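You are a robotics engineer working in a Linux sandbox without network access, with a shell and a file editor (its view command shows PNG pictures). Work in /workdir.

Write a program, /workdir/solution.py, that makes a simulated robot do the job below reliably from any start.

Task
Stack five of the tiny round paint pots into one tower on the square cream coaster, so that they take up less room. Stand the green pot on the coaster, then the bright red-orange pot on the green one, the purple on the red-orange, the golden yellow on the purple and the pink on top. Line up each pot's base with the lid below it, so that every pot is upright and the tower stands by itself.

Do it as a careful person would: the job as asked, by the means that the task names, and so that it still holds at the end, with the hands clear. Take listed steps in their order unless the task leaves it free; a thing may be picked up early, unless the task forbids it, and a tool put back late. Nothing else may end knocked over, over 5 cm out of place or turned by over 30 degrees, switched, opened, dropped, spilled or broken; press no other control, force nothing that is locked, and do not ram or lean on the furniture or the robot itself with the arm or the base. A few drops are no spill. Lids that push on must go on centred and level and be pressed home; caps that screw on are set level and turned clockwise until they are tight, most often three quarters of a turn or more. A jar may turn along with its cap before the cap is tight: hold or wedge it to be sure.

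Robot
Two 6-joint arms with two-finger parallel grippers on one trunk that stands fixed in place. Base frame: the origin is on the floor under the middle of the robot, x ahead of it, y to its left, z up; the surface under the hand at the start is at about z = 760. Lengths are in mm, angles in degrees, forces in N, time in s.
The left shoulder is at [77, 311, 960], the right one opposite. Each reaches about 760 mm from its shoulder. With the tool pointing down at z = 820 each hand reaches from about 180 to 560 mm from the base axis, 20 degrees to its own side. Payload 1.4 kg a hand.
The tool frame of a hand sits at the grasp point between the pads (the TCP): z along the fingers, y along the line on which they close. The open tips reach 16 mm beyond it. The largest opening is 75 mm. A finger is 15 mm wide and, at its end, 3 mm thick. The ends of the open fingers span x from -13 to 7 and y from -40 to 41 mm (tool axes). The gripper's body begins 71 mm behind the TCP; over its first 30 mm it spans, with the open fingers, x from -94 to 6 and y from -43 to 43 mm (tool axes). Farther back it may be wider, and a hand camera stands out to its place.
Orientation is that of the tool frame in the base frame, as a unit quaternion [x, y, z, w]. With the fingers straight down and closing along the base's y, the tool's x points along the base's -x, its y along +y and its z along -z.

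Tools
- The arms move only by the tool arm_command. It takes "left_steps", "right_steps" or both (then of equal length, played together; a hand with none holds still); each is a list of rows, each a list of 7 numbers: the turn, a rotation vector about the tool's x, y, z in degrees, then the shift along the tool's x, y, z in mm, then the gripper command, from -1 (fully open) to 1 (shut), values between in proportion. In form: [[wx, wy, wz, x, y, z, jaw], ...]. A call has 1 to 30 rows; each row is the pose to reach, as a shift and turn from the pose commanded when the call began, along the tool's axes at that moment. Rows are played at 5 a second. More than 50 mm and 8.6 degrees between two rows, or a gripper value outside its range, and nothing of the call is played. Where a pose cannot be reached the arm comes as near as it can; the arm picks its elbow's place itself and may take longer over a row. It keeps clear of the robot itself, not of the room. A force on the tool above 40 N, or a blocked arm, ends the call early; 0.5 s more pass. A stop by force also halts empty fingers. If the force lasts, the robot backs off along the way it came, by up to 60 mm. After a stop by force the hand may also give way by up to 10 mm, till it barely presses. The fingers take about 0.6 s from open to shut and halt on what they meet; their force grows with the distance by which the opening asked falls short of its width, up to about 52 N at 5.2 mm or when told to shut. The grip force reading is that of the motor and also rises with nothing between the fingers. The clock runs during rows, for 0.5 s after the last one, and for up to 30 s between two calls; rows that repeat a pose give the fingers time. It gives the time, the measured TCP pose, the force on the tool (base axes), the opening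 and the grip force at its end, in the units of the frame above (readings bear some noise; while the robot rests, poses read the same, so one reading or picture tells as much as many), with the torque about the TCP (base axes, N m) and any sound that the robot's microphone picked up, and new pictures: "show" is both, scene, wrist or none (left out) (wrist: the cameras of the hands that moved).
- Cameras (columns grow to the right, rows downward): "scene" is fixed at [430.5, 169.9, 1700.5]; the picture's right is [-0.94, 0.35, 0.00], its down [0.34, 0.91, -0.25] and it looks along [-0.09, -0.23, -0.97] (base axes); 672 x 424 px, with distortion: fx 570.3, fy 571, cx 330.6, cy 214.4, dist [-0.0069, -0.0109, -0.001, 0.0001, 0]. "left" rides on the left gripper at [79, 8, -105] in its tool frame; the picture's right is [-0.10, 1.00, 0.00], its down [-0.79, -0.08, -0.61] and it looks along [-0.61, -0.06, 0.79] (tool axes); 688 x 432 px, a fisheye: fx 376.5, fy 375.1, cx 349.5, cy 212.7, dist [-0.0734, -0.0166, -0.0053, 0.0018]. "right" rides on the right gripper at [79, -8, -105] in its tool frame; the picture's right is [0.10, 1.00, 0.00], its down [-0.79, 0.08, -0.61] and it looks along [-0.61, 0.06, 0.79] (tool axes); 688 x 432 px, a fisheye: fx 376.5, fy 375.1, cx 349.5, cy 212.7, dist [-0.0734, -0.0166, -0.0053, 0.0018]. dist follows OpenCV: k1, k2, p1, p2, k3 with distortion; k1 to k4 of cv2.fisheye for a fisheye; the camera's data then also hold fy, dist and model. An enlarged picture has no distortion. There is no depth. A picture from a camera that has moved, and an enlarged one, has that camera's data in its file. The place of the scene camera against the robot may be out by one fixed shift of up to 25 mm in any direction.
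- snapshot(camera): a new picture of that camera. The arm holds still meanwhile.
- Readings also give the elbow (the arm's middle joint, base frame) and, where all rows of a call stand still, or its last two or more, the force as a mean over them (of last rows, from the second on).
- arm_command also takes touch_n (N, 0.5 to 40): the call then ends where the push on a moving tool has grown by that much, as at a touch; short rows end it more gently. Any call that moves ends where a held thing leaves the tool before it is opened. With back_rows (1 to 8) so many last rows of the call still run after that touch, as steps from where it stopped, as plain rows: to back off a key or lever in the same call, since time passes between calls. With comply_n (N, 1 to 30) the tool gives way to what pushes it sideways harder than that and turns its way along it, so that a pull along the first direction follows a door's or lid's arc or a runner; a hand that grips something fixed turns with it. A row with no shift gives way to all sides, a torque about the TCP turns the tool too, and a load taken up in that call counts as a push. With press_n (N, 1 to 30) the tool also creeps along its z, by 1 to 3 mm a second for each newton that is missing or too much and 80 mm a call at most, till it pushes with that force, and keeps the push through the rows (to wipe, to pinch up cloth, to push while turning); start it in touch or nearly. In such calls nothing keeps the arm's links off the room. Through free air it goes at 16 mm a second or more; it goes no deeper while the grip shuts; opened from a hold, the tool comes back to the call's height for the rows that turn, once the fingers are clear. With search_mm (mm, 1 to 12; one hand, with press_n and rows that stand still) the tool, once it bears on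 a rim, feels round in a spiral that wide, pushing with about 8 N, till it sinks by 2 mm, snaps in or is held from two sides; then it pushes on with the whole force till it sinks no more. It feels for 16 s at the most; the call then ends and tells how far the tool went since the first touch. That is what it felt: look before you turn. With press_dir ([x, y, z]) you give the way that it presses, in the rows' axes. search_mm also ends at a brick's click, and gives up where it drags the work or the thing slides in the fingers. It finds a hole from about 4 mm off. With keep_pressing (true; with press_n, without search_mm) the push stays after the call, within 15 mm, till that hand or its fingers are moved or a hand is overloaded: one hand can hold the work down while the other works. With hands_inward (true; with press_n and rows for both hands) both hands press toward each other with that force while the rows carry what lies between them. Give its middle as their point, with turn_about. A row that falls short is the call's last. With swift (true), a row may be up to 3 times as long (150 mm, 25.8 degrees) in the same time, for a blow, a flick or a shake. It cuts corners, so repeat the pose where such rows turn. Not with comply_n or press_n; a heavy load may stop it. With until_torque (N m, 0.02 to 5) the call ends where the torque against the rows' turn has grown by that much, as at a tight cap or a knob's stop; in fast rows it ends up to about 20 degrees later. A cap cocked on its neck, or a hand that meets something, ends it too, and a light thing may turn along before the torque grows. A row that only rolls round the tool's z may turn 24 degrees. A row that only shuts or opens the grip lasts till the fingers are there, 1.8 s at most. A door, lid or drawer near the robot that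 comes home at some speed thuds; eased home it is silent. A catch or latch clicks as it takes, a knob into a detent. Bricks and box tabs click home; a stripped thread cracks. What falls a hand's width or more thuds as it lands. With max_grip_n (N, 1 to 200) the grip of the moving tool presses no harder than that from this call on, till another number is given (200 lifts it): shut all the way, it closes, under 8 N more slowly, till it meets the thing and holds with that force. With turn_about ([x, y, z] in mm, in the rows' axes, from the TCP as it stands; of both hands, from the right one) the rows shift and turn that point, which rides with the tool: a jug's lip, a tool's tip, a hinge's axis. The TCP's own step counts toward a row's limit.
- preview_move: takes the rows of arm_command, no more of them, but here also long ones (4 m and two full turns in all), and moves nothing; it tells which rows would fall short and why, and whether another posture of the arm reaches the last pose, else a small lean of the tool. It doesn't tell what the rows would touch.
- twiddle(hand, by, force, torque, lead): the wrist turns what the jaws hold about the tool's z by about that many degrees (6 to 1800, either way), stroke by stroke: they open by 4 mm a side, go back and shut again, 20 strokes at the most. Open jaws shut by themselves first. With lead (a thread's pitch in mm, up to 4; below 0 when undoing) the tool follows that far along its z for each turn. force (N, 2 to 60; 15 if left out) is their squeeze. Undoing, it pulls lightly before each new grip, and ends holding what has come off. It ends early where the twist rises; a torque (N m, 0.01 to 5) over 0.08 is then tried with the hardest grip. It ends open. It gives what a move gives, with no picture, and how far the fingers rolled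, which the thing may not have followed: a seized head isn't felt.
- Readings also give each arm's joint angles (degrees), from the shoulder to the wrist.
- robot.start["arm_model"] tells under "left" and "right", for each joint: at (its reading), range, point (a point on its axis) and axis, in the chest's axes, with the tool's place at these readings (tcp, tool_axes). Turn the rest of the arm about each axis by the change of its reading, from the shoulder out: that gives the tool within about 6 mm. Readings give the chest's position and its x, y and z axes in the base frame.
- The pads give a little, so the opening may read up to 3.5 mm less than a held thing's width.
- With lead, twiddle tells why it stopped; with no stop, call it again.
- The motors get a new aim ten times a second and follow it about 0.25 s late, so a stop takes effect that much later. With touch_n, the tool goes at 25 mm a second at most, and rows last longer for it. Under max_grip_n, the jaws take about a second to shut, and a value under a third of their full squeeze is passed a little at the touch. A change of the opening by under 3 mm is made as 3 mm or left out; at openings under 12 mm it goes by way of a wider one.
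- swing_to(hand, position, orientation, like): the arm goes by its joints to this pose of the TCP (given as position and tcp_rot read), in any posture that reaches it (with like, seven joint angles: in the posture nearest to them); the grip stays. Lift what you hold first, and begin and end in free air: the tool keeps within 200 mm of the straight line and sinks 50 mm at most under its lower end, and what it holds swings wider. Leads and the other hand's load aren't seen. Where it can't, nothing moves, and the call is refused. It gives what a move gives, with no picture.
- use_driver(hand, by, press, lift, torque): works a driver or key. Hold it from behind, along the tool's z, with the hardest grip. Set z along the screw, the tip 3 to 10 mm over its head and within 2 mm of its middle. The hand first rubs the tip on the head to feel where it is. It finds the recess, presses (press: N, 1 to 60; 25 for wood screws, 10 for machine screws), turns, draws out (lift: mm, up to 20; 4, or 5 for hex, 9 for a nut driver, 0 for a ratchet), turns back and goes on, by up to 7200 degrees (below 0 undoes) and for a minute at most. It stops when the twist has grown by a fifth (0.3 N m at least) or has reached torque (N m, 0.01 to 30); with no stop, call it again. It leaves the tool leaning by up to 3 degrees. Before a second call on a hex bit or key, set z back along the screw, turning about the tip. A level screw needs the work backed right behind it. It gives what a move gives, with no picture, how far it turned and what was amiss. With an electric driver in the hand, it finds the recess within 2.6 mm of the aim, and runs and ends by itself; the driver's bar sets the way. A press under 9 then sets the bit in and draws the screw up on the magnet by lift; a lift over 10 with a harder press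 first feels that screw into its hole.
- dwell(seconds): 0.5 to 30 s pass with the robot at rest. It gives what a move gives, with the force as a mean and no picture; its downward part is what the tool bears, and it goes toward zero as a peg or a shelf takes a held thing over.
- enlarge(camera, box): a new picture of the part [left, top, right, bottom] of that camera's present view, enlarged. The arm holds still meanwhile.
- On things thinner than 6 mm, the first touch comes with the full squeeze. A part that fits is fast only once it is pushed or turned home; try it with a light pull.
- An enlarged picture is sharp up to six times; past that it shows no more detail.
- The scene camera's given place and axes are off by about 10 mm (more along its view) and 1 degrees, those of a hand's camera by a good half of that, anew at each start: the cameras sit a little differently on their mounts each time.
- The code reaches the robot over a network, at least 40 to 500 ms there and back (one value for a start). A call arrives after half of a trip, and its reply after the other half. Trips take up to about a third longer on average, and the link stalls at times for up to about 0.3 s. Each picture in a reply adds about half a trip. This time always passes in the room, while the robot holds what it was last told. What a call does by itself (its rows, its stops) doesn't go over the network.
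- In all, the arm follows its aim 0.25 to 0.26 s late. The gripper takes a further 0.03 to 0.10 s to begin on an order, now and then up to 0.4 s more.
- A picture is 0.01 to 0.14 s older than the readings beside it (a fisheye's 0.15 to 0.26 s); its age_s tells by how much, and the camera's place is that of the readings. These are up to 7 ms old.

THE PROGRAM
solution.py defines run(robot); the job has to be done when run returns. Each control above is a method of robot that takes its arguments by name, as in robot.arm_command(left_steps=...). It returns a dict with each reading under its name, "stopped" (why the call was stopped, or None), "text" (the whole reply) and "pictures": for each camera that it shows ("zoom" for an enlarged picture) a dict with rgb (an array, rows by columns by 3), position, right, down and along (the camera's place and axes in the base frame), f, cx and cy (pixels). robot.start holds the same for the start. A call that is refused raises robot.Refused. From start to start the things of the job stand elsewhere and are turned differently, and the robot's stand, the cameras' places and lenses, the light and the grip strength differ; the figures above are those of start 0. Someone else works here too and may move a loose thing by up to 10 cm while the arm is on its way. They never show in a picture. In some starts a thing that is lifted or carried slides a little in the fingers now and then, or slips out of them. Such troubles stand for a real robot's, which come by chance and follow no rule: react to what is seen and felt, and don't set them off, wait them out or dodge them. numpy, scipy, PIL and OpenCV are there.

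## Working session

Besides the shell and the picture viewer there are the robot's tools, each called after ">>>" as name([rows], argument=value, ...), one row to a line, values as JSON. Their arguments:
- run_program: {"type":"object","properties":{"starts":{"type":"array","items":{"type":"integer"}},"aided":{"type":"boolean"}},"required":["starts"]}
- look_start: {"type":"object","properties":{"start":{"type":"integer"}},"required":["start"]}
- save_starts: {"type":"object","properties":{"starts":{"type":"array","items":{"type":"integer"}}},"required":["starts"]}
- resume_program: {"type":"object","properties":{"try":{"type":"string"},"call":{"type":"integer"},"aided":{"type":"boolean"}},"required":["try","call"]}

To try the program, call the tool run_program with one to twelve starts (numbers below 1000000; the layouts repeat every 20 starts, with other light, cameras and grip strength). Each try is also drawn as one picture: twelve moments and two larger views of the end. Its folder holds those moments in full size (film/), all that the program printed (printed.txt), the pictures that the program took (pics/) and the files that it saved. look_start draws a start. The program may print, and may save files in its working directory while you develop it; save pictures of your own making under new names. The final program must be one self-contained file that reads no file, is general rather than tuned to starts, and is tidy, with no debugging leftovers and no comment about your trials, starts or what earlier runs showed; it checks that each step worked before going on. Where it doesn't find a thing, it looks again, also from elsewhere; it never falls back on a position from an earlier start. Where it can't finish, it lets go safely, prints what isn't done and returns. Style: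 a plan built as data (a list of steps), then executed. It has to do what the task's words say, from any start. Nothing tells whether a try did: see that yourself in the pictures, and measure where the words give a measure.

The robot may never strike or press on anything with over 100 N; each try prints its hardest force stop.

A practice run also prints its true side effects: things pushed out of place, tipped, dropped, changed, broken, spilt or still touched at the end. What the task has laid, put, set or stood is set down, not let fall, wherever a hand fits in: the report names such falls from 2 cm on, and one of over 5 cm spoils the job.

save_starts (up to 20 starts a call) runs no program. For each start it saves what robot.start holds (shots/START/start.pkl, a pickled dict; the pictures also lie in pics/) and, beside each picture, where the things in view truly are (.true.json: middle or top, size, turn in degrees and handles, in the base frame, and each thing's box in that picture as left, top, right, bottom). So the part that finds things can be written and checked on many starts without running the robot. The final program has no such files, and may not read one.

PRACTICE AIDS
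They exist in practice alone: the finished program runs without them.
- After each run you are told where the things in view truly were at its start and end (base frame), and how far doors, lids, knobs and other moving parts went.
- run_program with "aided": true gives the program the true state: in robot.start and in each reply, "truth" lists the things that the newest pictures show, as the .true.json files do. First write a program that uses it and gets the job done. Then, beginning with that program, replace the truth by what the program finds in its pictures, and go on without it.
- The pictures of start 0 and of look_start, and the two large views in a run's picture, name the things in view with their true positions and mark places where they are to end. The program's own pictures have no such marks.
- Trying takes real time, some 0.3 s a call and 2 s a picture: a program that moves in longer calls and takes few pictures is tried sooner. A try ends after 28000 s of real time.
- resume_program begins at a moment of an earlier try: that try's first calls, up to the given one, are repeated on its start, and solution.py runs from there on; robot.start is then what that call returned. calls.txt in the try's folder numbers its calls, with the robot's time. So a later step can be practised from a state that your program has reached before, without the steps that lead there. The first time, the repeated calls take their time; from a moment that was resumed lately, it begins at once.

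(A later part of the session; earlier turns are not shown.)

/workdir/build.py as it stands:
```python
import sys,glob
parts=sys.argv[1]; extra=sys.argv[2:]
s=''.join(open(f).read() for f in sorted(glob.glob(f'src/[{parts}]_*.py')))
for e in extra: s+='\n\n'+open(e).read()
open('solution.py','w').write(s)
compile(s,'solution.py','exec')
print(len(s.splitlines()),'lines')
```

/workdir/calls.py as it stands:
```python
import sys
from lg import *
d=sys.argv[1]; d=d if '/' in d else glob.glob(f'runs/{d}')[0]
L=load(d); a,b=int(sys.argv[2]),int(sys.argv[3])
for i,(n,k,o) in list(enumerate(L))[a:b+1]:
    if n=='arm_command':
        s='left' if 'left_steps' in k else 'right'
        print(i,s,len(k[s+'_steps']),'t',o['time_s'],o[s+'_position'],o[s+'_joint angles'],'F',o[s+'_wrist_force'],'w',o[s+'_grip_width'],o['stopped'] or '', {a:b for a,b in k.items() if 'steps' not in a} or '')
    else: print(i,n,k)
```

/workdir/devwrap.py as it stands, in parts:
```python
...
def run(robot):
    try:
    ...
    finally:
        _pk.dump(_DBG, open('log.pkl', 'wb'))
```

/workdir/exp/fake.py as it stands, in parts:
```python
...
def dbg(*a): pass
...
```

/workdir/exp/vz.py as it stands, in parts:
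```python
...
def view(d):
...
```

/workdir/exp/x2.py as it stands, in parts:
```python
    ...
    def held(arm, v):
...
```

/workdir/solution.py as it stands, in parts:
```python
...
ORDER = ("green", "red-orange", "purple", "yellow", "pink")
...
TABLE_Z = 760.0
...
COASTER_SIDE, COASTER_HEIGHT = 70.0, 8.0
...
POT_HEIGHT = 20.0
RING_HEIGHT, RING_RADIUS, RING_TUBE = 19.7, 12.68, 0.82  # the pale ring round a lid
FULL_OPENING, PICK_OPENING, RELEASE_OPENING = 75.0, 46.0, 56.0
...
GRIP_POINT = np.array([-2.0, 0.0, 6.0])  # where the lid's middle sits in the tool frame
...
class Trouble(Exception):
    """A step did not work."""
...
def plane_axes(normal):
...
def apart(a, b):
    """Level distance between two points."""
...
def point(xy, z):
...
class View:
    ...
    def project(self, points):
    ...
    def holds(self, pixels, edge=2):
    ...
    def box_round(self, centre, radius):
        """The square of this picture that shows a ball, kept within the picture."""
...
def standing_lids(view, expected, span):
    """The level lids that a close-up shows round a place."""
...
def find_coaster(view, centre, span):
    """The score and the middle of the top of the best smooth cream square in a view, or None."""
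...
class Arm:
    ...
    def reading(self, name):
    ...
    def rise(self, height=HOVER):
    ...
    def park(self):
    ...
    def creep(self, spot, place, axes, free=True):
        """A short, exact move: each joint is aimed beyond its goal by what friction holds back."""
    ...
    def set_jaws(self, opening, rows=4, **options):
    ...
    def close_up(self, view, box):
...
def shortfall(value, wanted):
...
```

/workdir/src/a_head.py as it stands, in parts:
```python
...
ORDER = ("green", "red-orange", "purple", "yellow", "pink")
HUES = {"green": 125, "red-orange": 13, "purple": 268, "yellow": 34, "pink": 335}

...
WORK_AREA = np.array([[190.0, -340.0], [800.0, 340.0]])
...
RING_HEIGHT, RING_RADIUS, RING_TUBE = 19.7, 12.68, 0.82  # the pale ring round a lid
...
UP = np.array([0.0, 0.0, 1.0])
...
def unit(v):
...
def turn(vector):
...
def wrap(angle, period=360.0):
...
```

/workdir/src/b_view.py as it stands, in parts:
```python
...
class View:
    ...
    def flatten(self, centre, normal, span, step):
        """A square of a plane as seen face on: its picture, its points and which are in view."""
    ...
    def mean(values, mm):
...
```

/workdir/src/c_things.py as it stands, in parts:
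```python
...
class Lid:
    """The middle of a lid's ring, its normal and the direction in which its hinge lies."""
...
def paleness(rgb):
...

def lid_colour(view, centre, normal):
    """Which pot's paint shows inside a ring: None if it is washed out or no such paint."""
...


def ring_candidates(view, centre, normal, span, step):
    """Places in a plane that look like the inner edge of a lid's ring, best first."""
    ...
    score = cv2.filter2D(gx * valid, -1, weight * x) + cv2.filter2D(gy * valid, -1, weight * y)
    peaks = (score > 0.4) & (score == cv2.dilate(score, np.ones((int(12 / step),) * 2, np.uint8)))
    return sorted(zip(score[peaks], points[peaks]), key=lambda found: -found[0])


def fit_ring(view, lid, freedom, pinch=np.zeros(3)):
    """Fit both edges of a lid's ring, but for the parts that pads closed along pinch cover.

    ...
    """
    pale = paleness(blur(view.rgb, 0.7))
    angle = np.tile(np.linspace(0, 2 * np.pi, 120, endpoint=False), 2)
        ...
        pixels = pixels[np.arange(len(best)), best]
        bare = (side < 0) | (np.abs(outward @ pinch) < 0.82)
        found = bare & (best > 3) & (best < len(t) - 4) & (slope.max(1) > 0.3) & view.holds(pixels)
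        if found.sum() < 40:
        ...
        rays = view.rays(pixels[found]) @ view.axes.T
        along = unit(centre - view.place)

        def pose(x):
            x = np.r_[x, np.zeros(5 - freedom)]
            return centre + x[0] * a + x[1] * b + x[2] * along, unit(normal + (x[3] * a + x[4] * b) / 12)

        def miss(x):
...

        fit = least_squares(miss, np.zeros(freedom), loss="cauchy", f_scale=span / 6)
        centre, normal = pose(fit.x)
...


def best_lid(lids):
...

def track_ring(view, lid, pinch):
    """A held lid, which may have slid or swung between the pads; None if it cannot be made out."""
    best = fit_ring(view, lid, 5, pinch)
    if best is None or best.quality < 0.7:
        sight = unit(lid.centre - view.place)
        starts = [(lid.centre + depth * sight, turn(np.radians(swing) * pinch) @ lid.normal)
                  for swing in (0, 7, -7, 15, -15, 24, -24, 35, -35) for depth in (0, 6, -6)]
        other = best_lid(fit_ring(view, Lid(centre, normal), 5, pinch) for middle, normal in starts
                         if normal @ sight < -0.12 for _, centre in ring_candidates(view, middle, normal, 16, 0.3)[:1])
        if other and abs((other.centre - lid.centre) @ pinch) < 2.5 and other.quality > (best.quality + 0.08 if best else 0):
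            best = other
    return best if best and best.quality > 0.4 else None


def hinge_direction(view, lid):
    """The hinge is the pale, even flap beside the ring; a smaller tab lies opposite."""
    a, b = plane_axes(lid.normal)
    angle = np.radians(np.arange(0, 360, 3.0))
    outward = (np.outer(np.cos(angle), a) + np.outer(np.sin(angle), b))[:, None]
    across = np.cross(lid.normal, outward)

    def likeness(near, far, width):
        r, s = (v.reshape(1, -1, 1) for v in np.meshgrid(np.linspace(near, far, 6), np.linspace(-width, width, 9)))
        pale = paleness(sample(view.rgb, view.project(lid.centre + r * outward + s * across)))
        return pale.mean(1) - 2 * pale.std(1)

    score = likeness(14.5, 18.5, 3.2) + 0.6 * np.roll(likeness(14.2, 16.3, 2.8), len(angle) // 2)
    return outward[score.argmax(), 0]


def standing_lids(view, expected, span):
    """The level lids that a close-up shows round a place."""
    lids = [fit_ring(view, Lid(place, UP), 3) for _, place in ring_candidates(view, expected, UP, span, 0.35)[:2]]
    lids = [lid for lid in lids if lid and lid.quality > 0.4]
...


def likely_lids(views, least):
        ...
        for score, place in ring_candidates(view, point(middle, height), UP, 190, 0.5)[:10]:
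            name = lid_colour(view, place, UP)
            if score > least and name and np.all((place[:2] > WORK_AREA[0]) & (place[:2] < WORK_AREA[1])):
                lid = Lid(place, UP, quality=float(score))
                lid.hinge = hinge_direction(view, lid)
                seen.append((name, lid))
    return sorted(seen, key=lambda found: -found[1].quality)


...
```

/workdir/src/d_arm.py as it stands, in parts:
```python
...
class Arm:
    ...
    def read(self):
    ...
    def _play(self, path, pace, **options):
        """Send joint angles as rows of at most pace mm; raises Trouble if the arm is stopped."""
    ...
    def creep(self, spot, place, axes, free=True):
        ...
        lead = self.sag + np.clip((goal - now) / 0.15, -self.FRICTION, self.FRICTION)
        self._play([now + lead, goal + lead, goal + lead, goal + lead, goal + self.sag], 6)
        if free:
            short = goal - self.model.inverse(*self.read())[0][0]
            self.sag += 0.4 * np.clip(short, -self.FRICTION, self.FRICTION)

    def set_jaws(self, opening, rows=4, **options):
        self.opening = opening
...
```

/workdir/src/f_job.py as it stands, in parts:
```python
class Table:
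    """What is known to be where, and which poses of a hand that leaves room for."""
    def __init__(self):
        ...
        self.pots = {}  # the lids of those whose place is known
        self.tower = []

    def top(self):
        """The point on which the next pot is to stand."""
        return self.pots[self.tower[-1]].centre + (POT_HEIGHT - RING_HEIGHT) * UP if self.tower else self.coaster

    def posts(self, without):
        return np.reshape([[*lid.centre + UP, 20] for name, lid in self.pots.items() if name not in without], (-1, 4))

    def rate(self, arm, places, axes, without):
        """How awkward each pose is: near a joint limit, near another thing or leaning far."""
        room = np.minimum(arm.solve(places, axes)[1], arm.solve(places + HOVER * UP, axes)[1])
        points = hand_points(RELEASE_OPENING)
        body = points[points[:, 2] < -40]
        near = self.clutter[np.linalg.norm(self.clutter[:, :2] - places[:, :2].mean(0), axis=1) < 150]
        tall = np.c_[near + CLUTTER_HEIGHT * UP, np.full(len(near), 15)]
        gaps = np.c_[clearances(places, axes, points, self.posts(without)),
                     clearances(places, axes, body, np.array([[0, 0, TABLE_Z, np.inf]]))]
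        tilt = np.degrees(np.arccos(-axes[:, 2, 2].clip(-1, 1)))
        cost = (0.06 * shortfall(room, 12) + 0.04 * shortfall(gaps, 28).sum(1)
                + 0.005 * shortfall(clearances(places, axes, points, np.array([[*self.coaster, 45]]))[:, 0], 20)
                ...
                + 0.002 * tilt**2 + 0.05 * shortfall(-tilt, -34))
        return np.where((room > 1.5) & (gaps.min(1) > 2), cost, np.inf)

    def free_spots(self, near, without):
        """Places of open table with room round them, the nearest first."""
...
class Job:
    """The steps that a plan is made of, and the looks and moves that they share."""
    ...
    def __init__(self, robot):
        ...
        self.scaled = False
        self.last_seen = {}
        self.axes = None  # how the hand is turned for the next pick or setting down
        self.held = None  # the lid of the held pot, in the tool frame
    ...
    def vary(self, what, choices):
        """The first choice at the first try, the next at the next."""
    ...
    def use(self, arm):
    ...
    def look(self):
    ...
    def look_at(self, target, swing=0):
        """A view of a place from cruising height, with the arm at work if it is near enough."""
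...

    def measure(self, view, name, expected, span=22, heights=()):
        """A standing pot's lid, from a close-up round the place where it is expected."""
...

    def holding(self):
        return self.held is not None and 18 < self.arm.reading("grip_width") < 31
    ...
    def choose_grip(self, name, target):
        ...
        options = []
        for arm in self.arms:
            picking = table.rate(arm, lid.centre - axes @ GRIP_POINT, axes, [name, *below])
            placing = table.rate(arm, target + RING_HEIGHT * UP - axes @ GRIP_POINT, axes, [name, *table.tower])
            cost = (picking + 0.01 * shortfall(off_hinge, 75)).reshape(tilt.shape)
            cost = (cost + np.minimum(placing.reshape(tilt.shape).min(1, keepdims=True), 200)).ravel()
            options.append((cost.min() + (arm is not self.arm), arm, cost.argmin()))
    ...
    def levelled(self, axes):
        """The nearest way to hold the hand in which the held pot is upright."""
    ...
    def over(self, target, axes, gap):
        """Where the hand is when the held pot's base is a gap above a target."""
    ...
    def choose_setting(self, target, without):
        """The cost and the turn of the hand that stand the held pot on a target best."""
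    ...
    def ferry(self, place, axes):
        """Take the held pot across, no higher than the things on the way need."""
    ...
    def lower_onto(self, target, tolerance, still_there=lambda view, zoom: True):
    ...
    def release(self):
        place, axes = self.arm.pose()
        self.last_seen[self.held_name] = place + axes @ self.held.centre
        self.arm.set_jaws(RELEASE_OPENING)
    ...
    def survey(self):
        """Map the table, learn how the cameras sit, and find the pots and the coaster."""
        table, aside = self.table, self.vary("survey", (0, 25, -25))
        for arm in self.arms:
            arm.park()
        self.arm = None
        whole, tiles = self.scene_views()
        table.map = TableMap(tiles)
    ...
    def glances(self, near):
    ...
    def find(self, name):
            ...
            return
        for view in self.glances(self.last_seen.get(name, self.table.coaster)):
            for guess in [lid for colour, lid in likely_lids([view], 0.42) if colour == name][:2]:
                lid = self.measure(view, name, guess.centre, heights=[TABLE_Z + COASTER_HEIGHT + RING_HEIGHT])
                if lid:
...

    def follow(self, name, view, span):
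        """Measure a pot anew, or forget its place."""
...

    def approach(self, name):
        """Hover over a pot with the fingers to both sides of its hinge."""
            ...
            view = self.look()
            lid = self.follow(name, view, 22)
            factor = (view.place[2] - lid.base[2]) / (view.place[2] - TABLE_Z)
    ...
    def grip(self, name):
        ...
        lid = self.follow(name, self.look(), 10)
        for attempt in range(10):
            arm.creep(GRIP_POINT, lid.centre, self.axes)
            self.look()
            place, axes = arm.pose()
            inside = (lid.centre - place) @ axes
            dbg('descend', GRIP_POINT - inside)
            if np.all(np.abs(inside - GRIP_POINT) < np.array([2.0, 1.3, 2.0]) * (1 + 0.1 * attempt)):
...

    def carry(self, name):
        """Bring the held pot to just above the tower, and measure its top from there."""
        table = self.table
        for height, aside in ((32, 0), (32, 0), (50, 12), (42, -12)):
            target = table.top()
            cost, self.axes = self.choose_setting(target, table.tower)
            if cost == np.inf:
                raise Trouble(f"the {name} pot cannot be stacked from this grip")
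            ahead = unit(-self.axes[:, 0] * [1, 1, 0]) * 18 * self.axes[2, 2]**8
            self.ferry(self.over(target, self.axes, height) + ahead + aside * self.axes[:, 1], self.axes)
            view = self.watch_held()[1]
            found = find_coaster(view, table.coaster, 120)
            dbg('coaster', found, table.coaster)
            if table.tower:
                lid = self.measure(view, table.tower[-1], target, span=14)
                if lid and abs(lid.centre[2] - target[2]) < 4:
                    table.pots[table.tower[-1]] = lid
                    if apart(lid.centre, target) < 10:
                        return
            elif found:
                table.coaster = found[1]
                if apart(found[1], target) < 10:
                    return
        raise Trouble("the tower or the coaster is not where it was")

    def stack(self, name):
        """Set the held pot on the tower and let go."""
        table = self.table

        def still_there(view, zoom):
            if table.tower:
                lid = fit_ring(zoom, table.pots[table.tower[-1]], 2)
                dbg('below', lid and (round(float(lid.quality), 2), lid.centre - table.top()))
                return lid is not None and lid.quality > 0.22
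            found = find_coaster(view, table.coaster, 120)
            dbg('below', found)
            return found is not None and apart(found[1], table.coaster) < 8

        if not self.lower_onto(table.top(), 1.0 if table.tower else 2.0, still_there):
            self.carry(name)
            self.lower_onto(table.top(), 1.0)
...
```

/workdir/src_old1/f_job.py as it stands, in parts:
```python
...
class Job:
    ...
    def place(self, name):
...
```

```bash
cd /workdir && rm -rf src_old2 && cp -r src src_old2 && python3 - <<'E'
import re
def sub(f,a,b,n=1):
    s=open(f).read(); assert s.count(a)>=1,(f,a); open(f,'w').write(s.replace(a,b) if n==0 else s.replace(a,b,n))
def between(f,a,b,new):
    s=open(f).read(); i=s.index(a); j=s.index(b,i) if b else len(s); open(f,'w').write(s[:i]+new+s[j:])
sub('src/a_head.py','{"green": 125, "red-orange": 13, "purple": 268, "yellow": 34, "pink": 335}','{"green": 120, "red-orange": 15, "purple": 272, "yellow": 40, "pink": 335}')
f='src/c_things.py'
between(f,'def lid_colour','def ring_candidates','''def lid_colour(view, lid):
    """Which pot's paint shows inside a ring: None if it is washed out or no such paint."""
    rgb, points, _ = view.flatten(lid.centre, lid.normal, 14, 0.5)
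    radius = np.linalg.norm(points - lid.centre, axis=-1)
    white = np.median(rgb[np.abs(radius - RING_RADIUS) < 0.5], 0) + 1  # the ring shows the light's tint
    hsv = cv2.cvtColor(np.float32(rgb / white), cv2.COLOR_RGB2HSV)[radius < 11.3]
    paint = hsv[hsv[:, 1] >= np.percentile(hsv[:, 1], 85)]
    hue = np.degrees(np.angle(np.exp(1j * np.radians(paint[:, 0])).mean()))
    name = min(HUES, key=lambda name: abs(wrap(hue - HUES[name])))
    return name if paint[:, 1].mean() > 0.3 and abs(wrap(hue - HUES[name])) < 35 else None


''')
sub(f,'peaks = (score > 0.4) &','peaks = (score > 0.3) &')
between(f,'def fit_ring','    pale = paleness(blur','''def fit_ring(view, lid, ways=np.eye(3), pinch=None):
    """Fit both edges of a lid's ring, shifting it along the given ways.

    A lid that is held by pads closed along pinch may also lean, and is partly covered.
    """
''')
sub(f,'''        bare = (side < 0) | (np.abs(outward @ pinch) < 0.82)
''','''        bare = (side < 0) | (pinch is None or np.abs(outward @ pinch) < 0.82)
''')
sub(f,'''        along = unit(centre - view.place)

        def pose(x):
            x = np.r_[x, np.zeros(5 - freedom)]
            return centre + x[0] * a + x[1] * b + x[2] * along, unit(normal + (x[3] * a + x[4] * b) / 12)
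''','''        leans = np.array([a, b])[:0 if pinch is None else 2] / RING_RADIUS

        def pose(x):
            return centre + x[:len(ways)] @ ways, unit(normal + x[len(ways):] @ leans)
''')
sub(f,'np.zeros(freedom), loss','np.zeros(len(ways) + len(leans)), loss')
between(f,'def track_ring','def hinge_direction','''def track_ring(view, lid, pinch):
    """A held lid, which may have slid or swung between the pads; None if it cannot be made out.

    The pads hide the ring's width, so its distance is uncertain: unless the picture
    clearly says otherwise, the lid is taken to have slid only along its own axis.
    """
    forward = unit(np.cross(pinch, lid.normal))

    def fit(centre, normal):
        sight = centre - view.place
        in_line = centre + sight * ((lid.centre - centre) @ forward) / (sight @ forward)
        steady = fit_ring(view, Lid(in_line, normal), np.array([lid.normal, pinch]), pinch)
        free = fit_ring(view, Lid(centre, normal), pinch=pinch)
        return steady if steady and (free is None or free.quality < steady.quality + 0.1) else free

    best = fit(lid.centre, lid.normal)
    if best is None or best.quality < 0.6:
        sight = unit(lid.centre - view.place)
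        starts = [(lid.centre + depth * sight, turn(np.radians(swing) * pinch) @ lid.normal)
                  for swing in (0, 3, -3, 7, -7, 15, -15, 24, -24, 35, -35) for depth in (0, 6, -6)]
        other = best_lid(fit(centre, normal) for middle, normal in starts if normal @ sight < -0.12
                         for _, centre in ring_candidates(view, middle, normal, 16, 0.3)[:1])
        if other and abs((other.centre - lid.centre) @ pinch) < 2.5 and other.quality > (best.quality + 0.08 if best else 0):
            best = other
    return best if best and best.quality > 0.4 else None


''')
sub(f,'fit_ring(view, Lid(place, UP), 3)','fit_ring(view, Lid(place, UP))')
sub(f,'''            name = lid_colour(view, place, UP)
            if score > least and name and np.all((place[:2] > WORK_AREA[0]) & (place[:2] < WORK_AREA[1])):
                lid = Lid(place, UP, quality=float(score))
''','''            lid = Lid(place, UP, quality=float(score))
            name = score > least and lid_colour(view, lid)
            if name and np.all((place[:2] > WORK_AREA[0]) & (place[:2] < WORK_AREA[1])):
''')
f='src/d_arm.py'
sub(f,'''        self._play([now + lead, goal + lead, goal + lead, goal + lead, goal + self.sag], 6)
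        if free:
''','''        try:
            self._play([now + lead, goal + lead, goal + lead, goal + lead, goal + self.sag], 6)
        except Trouble:
            return  # friction alone can stop an outstretched arm; the next look tells where it is
        if free:
''')
E
grep -n "stopped" -r runs/014_start1/calls.txt runs/014_start3/calls.txt | head; python3 calls.py 014_start1 76 80 | cut -c1-400
```

```text
76 snapshot {'camera': 'right'}
77 right 7 t 123.6 [600.1, -39.1, 809.0] [27.7, 73.0, 0.0, 29.8, 51.9, 107.2, 44.9] F [8.8, 4.7, 1.4] w 46.6 stopped in row 7 (right hand): the force on the tool passed its limit at 40 N (the readings are from after the stop); the commanded pose is now the measured one 
78 right 5 t 125.2 [600.3, -39.7, 831.3] [27.6, 67.8, 0.0, 35.7, 49.3, 107.3, 44.9] F [13.5, 7.4, 0.2] w 46.6  
79 right 4 t 126.8 [597.3, -40.2, 827.5] [27.7, 67.5, 0.0, 37.0, 49.0, 107.3, 44.9] F [1.5, 0.7, -1.3] w 74.8  
80 right 10 t 129.6 [596.3, -37.9, 844.9] [29.7, 63.7, 0.0, 41.7, 45.9, 113.7, 44.6] F [-3.5, -2.4, 1.4] w 74.8  
```

```bash
cd /workdir && python3 - <<'E'
def sub(f,a,b,n=1):
    s=open(f).read(); assert s.count(a)>=1,(f,a); open(f,'w').write(s.replace(a,b) if n==0 else s.replace(a,b,n))
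def between(f,a,b,new):
    s=open(f).read(); i=s.index(a); j=s.index(b,i) if b else len(s); open(f,'w').write(s[:i]+new+s[j:])
f='src/f_job.py'
between(f,'        self.tower = []\n','    def posts','''        self.tower = []
        self.last_seen = {}  # where the others were
        self.shunned = []  # poses of a hand in which something went wrong

    def top(self, level=None):
        """The point on which the pot of a level, or the next pot, is to stand."""
        below = self.tower[:level]
        return self.pots[below[-1]].centre + (POT_HEIGHT - RING_HEIGHT) * UP if below else self.coaster

    def stands_true(self, lid, level, slack=0.0):
        """Whether a pot stands square on what is below that level of the tower."""
        miss = lid.base - self.top(level)
        return np.hypot(*miss[:2]) < (3.0 if level else 10) + slack and abs(miss[2]) < 4

    def forget(self, name):
        self.last_seen[name] = self.pots.pop(name).centre

''')
sub(f,'cost = (0.06 * shortfall(room, 12)','cost = (0.1 * shortfall(room, 14)')
sub(f,'''        return np.where((room > 1.5)''','''        for place, turned in self.shunned:
            cost += 6 * (np.linalg.norm((places - place)[:, :2], axis=1) < 30) * (np.sum(axes * turned, (1, 2)) > 2.8)
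        return np.where((room > 1.5)''')
sub(f,'''        self.last_seen = {}
        self.axes''','''        self.scene_turn = np.eye(3)
        self.axes''')
between(f,'    def measure(self','    def holding','''    def measure(self, view, expected, span, name=None, heights=()):
        """A standing pot's lid, from a close-up round the place where it is expected."""
        if not view.holds(view.project(expected)):
            return None
        zoom = self.arm.close_up(view, view.box_round(expected, span + 16))
        lids = [lid for z in {expected[2], *heights} for lid in standing_lids(zoom, point(expected, z), span)]
        lid = best_lid(lid for lid in lids if name is None or lid_colour(zoom, lid) in (name, None))
        dbg('measure', name, lid and (lid.centre, lid.centre - expected, round(float(lid.quality), 2), lid_colour(zoom, lid)))
        return lid

    def follow(self, name, view, span, by_colour=False):
        """Measure a pot anew, or forget its place."""
        lid = self.measure(view, self.table.pots[name].centre, span, name if by_colour else None)
        if lid is None:
            self.table.forget(name)
            raise Trouble(f"the {name} pot is not where it was")
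        self.table.pots[name] = lid
        return lid

''')
between(f,'    def follow(self, name, view, span):','    def approach','')
sub(f,'self.last_seen[self.held_name] = place + axes','self.table.last_seen[self.held_name] = place + axes')
sub(f,'self.glances(self.last_seen.get','self.glances(self.table.last_seen.get')
sub(f,'self.measure(view, name, guess.centre, heights=[TABLE_Z + COASTER_HEIGHT + RING_HEIGHT])','self.measure(view, guess.centre, 22, name, [TABLE_Z + COASTER_HEIGHT + RING_HEIGHT])')
sub(f,'lid = self.follow(name, view, 22)','lid = self.follow(name, view, 22, by_colour=True)')
sub(f,'''        table, aside = self.table, self.vary("survey", (0, 25, -25))
        for arm in self.arms:
            arm.park()
        self.arm = None
''','''        for arm in self.arms:
            arm.park()
        self.arm, self.table, self.scaled = None, Table(), False
        table, aside = self.table, self.vary("survey", (0, 25, -25))
''')
between(f,'        for attempt in range(10):\n            arm.creep(GRIP_POINT, lid.centre','            dbg(\'descend','''        for attempt in range(10):
            arm.creep(GRIP_POINT, lid.centre, self.axes)
            lid = self.follow(name, self.look(), 8)
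            place, axes = arm.pose()
            inside = (lid.centre - place) @ axes
''')
between(f,'    def carry(self','',  '''    def carry(self, name):
        """Bring the held pot to just above the tower, and measure its top from there."""
        table = self.table
        for height, aside in ((32, 0), (32, 0), (50, 12), (42, -12)):
            target = table.top()
            cost, self.axes = self.choose_setting(target, table.tower)
            if cost == np.inf:
                raise Trouble(f"the {name} pot cannot be stacked from this grip")
            ahead = unit(-self.axes[:, 0] * [1, 1, 0]) * 18 * self.axes[2, 2]**8
            self.ferry(self.over(target, self.axes, height) + ahead + aside * self.axes[:, 1], self.axes)
            view = self.watch_held()[1]
            if table.tower:
                lid = self.measure(view, table.pots[table.tower[-1]].centre, 14)
                if lid and table.stands_true(lid, len(table.tower) - 1, slack=2):
                    table.pots[table.tower[-1]] = lid
                    return
            elif self.follow_coaster(view) and apart(table.coaster, target) < 10:
                return
        raise Trouble("the tower or the coaster is not where it was")

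    def stack(self, name):
        """Set the held pot on the tower and let go."""
        table = self.table

        def still_there(view, zoom):
            if table.tower:
                lid = fit_ring(zoom, table.pots[table.tower[-1]], plane_axes(UP))
                dbg('below', lid and (round(float(lid.quality), 2), lid.centre - table.top()))
                return lid is not None and lid.quality > 0.22
            found = find_coaster(view, table.coaster, 120)
            dbg('below', found)
            return found is not None and apart(found[1], table.coaster) < 8

        if not self.lower_onto(table.top(), 1.0 if table.tower else 2.0, still_there):
            self.carry(name)
            self.lower_onto(table.top(), 1.0)
        self.release()

    def check(self, name):
        """See that the pot stands square on the one below."""
        table = self.table
        lid = self.measure(self.look(), table.top() + RING_HEIGHT * UP, 14)
        dbg('CHECK', name, lid and lid.base - table.top())
        if lid is None or not table.stands_true(lid, len(table.tower)):
            raise Trouble(f"the {name} pot is not seen to stand true")
        table.pots[name] = lid
        table.tower.append(name)

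    def let_go(self):
        """Set a held pot down on open table, and lift the open hand."""
        if self.holding():
            spots = self.table.free_spots(self.arm.pose()[0], [])[:160:8]
            settings = [(*self.choose_setting(spot, []), spot) for spot in spots]
            _, self.axes, spot = min(settings, key=lambda setting: setting[0] + 0.03 * apart(setting[2], spots[0]))
            self.ferry(self.over(spot, self.axes, 25), self.axes)
            for gap in (12, 3, -2):
                self.watch_held()
                self.axes = self.levelled(self.axes)
                self.arm.creep(self.held.base, spot + gap * UP, self.axes, free=gap > 0)
            self.release()
        elif self.arm:
            if self.held:
                self.table.last_seen[self.held_name], self.held = point(self.arm.pose()[0], TABLE_Z), None
            self.arm.rise(25)
            self.arm.set_jaws(FULL_OPENING)

    def inspect(self):
        """Find out how much of the tower stands."""
        table, top = self.table, None
        for swing in (0, 35, -35):
            view = self.look_at(table.coaster + 10 * len(table.tower) * UP, swing)
            if self.follow_coaster(view):
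                top = self.tower_top(view)
                if top[0]:
                    break
        if top is None:
            raise Trouble("the coaster is not where it was")
        lid, level = top
        for name in table.tower[level:]:
            table.forget(name)
        for height, name in enumerate(ORDER[:level]):
            if name not in table.tower:
                table.pots[name] = Lid(lid.centre + (height - level) * POT_HEIGHT * UP, UP, lid.hinge)
        table.tower = list(ORDER[:level])
        if lid:
            table.pots[ORDER[level]] = lid
            if table.stands_true(lid, level):
                table.tower.append(ORDER[level])
        dbg('tower', table.tower)

    def clear(self):
        """Take the hands away."""
        self.use(None)


# ---------------------------------------------------------------- the plan

PER_POT = ("find", "approach", "grip", "carry", "stack", "check")
RECOVERY = {**dict.fromkeys(["survey", "find", "inspect"], ["survey", "inspect"]),
            **dict.fromkeys(["carry", "stack", "check", "let_go"], ["let_go", "inspect"]),
            "approach": [], "grip": ["let_go"], "clear": []}
GIVING_UP = [("let_go",), ("clear",)]
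MOST_SETBACKS = 20


def make_plan(opening):
    """The steps, each with the pot that it is for, if any."""
    return ([(action,) for action in opening]
            + [(action, name) for name in ORDER for action in PER_POT] + [("clear",)])


def run(robot):
    job = Job(robot)
    plan, setbacks = make_plan(["survey"]), 0
    while plan:
        action, *pots = plan.pop(0)
        if any(name in job.table.tower for name in pots):
            continue
        dbg('STEP', action, pots)
        try:
            getattr(job, action)(*pots)
        except (Trouble, robot.Refused) as trouble:
            dbg('TROUBLE', trouble)
            print(f"Setback at '{action}': {trouble}.")
            setbacks += 1
            if job.arm:
                job.table.shunned.append(job.arm.pose())
            if setbacks <= MOST_SETBACKS:
                plan = make_plan(RECOVERY[action]) if setbacks < MOST_SETBACKS else list(GIVING_UP)
    left = ORDER[len(job.table.tower):]
    print(f"Not done: still to be stacked: {', '.join(left)}." if left else "The five pots stand in one tower.")
''')
sub(f,'''    def holding(self):''','''    def follow_coaster(self, view):
        """Measure the coaster anew; whatever stands on it goes with it. False if it is not seen."""
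        found = find_coaster(view, self.table.coaster, 120)
        dbg('coaster', found, self.table.coaster)
        if found:
            moved, self.table.coaster = found[1] - self.table.coaster, found[1]
            for name in self.table.tower if np.linalg.norm(moved) > 6 else ():
                self.table.pots[name].centre += moved
        return found is not None

    def tower_top(self, view):
        """The lid and the level of the highest pot that stands over the coaster at its own level."""
        for level, name in reversed(list(enumerate(ORDER))):
            expected = self.table.coaster + (level * POT_HEIGHT + RING_HEIGHT) * UP
            lid = self.measure(view, expected, 18, name)
            if lid and abs(lid.centre[2] - expected[2]) < 4:
                return lid, level
        return None, 0

    def holding(self):''')
E
cat >> devwrap.py <<'E'
_VIS = []
def _pack(v):
    return dict(place=v.place.copy(), axes=v.axes.copy())
def _lid(l):
    return l and dict(centre=l.centre.copy(), normal=l.normal.copy(), hinge=l.hinge, quality=l.quality)
def _hook():
    me, wh = Job.measure, Job.watch_held
    def common(s):
        return dict(i=len(_DBG) - 1, pose=s.arm.pose(), side=s.arm.side, tower=list(s.table.tower), top=s.table.top().copy(), width=s.arm.reading('grip_width'))
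    def measure(s, view, expected, span, name=None, heights=()):
        n = len(_DBG); r = me(s, view, expected, span, name, heights)
        if len(_DBG) > n: _VIS.append(dict(kind='measure', name=name, expected=expected.copy(), span=span, view=_pack(view), result=_lid(r), **common(s)))
        return r
    def watch_held(s):
        before = _lid(s.held); r = wh(s)
        _VIS.append(dict(kind='held', name=s.held_name, before=before, view=_pack(r[1]), result=_lid(r[0]), **common(s)))
        return r
    Job.measure, Job.watch_held = measure, watch_held
_hook()
E
sed -i "s/        _pk.dump(_DBG, open('log.pkl', 'wb'))/        _pk.dump(_DBG, open('log.pkl', 'wb')); _pk.dump(_VIS, open('vis.pkl', 'wb'))/" devwrap.py
python3 build.py a-f devwrap.py; python3 -m pyflakes solution.py 2>&1 | head; cat exp/fake.py | head -60
```

```text
1345 lines
python3.13: No module named pyflakes
import sys; sys.path.insert(0,'.')
from lg import *
def dbg(*a): pass
exec(src('a-f'))
class Fake:
    class Refused(Exception): pass
    def __init__(s,start):
        s.start=dict(start); s.state={k:v for k,v in start.items() if k!='pictures'}; s.rows=[]
    def arm_command(s,**k):
        side='left' if 'left_steps' in k else 'right'
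        p=np.array(s.state[side+'_position']); A=Rotation.from_quat(s.state[side+'_tcp_rot']).as_matrix()
        rows=np.array(k[side+'_steps']); assert len(rows)<=30
        P=p+rows[:,3:6]@A.T; R=A@turn(np.radians(rows[:,:3]))
        assert np.linalg.norm(np.diff(np.r_[[p],P],axis=0),axis=1).max()<50
        RR=np.r_[[A],R]; assert np.degrees(np.linalg.norm(turn_vector(RR[1:]@RR[:-1].transpose(0,2,1)),axis=1)).max()<8.6
        s.rows+=list(zip(P,R))
        s.state=dict(s.state); s.state[side+'_position']=P[-1]; s.state[side+'_tcp_rot']=Rotation.from_matrix(R[-1]).as_quat(); s.state['stopped']=None; s.state['text']=''
        return s.state
if __name__=='__main__':
  L=load(glob.glob('runs/013_start0')[0]); rng=np.random.default_rng(0)
  for side in ('left','right'):
    f=Fake(L[0][2]); arm=Arm(f,side); arm.park(); worst=[]; t=time.time()
    for n in range(60):
        while True:
            p=np.array([rng.uniform(300,680),rng.uniform(-200,200),rng.uniform(825,900)]); A=tool_axes(rng.uniform(-130,130),rng.uniform(0,48))
            if n%5==4: p,A=arm.viewpoint(point(p,770),rng.choice([0,40,-40]))
            if arm.solve(p,A)[1][0]>1.5: break
        a=arm.pose()[0]; f.rows=[]
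        arm.fly(p,A) if n%7 else arm.park()
        P=np.array([r[0] for r in f.rows]); R=np.array([r[1] for r in f.rows]); b=P[-1]
        mid=(np.linalg.norm(P[:,:2]-a[:2],axis=1)>15)&(np.linalg.norm(P[:,:2]-b[:2],axis=1)>15)
        low=(P[:,None]+hand_points(75)@R.transpose(0,2,1))[...,2].min(1)
        worst.append((low[mid].min() if mid.any() else 999,arm.solve(P,R)[1].min(),len(P),np.degrees(np.arccos(-R[:,2,2].clip(-1,1))).max(),np.linalg.norm(b-p) if n%7 else 0))
    print(side,np.percentile(worst,[0,10,50,90,100],axis=0).T,time.time()-t)
    for tg in ((350,-100),(480,-70),(583,-24),(680,-30),(400,150)):
        for sw in (0,40):
            p,A=arm.viewpoint(point(tg,770),sw); v=View(L[0][2]['pictures'][side]); v.place=p+A@arm.mount_place; v.axes=A@arm.mount_axes
            print(tg,sw,p.round(),round(np.degrees(np.arccos(-A[2,2]))),v.project(point(tg,770)).round(),round(np.linalg.norm(v.place-point(tg,770))),end=' | ')
        print()
```

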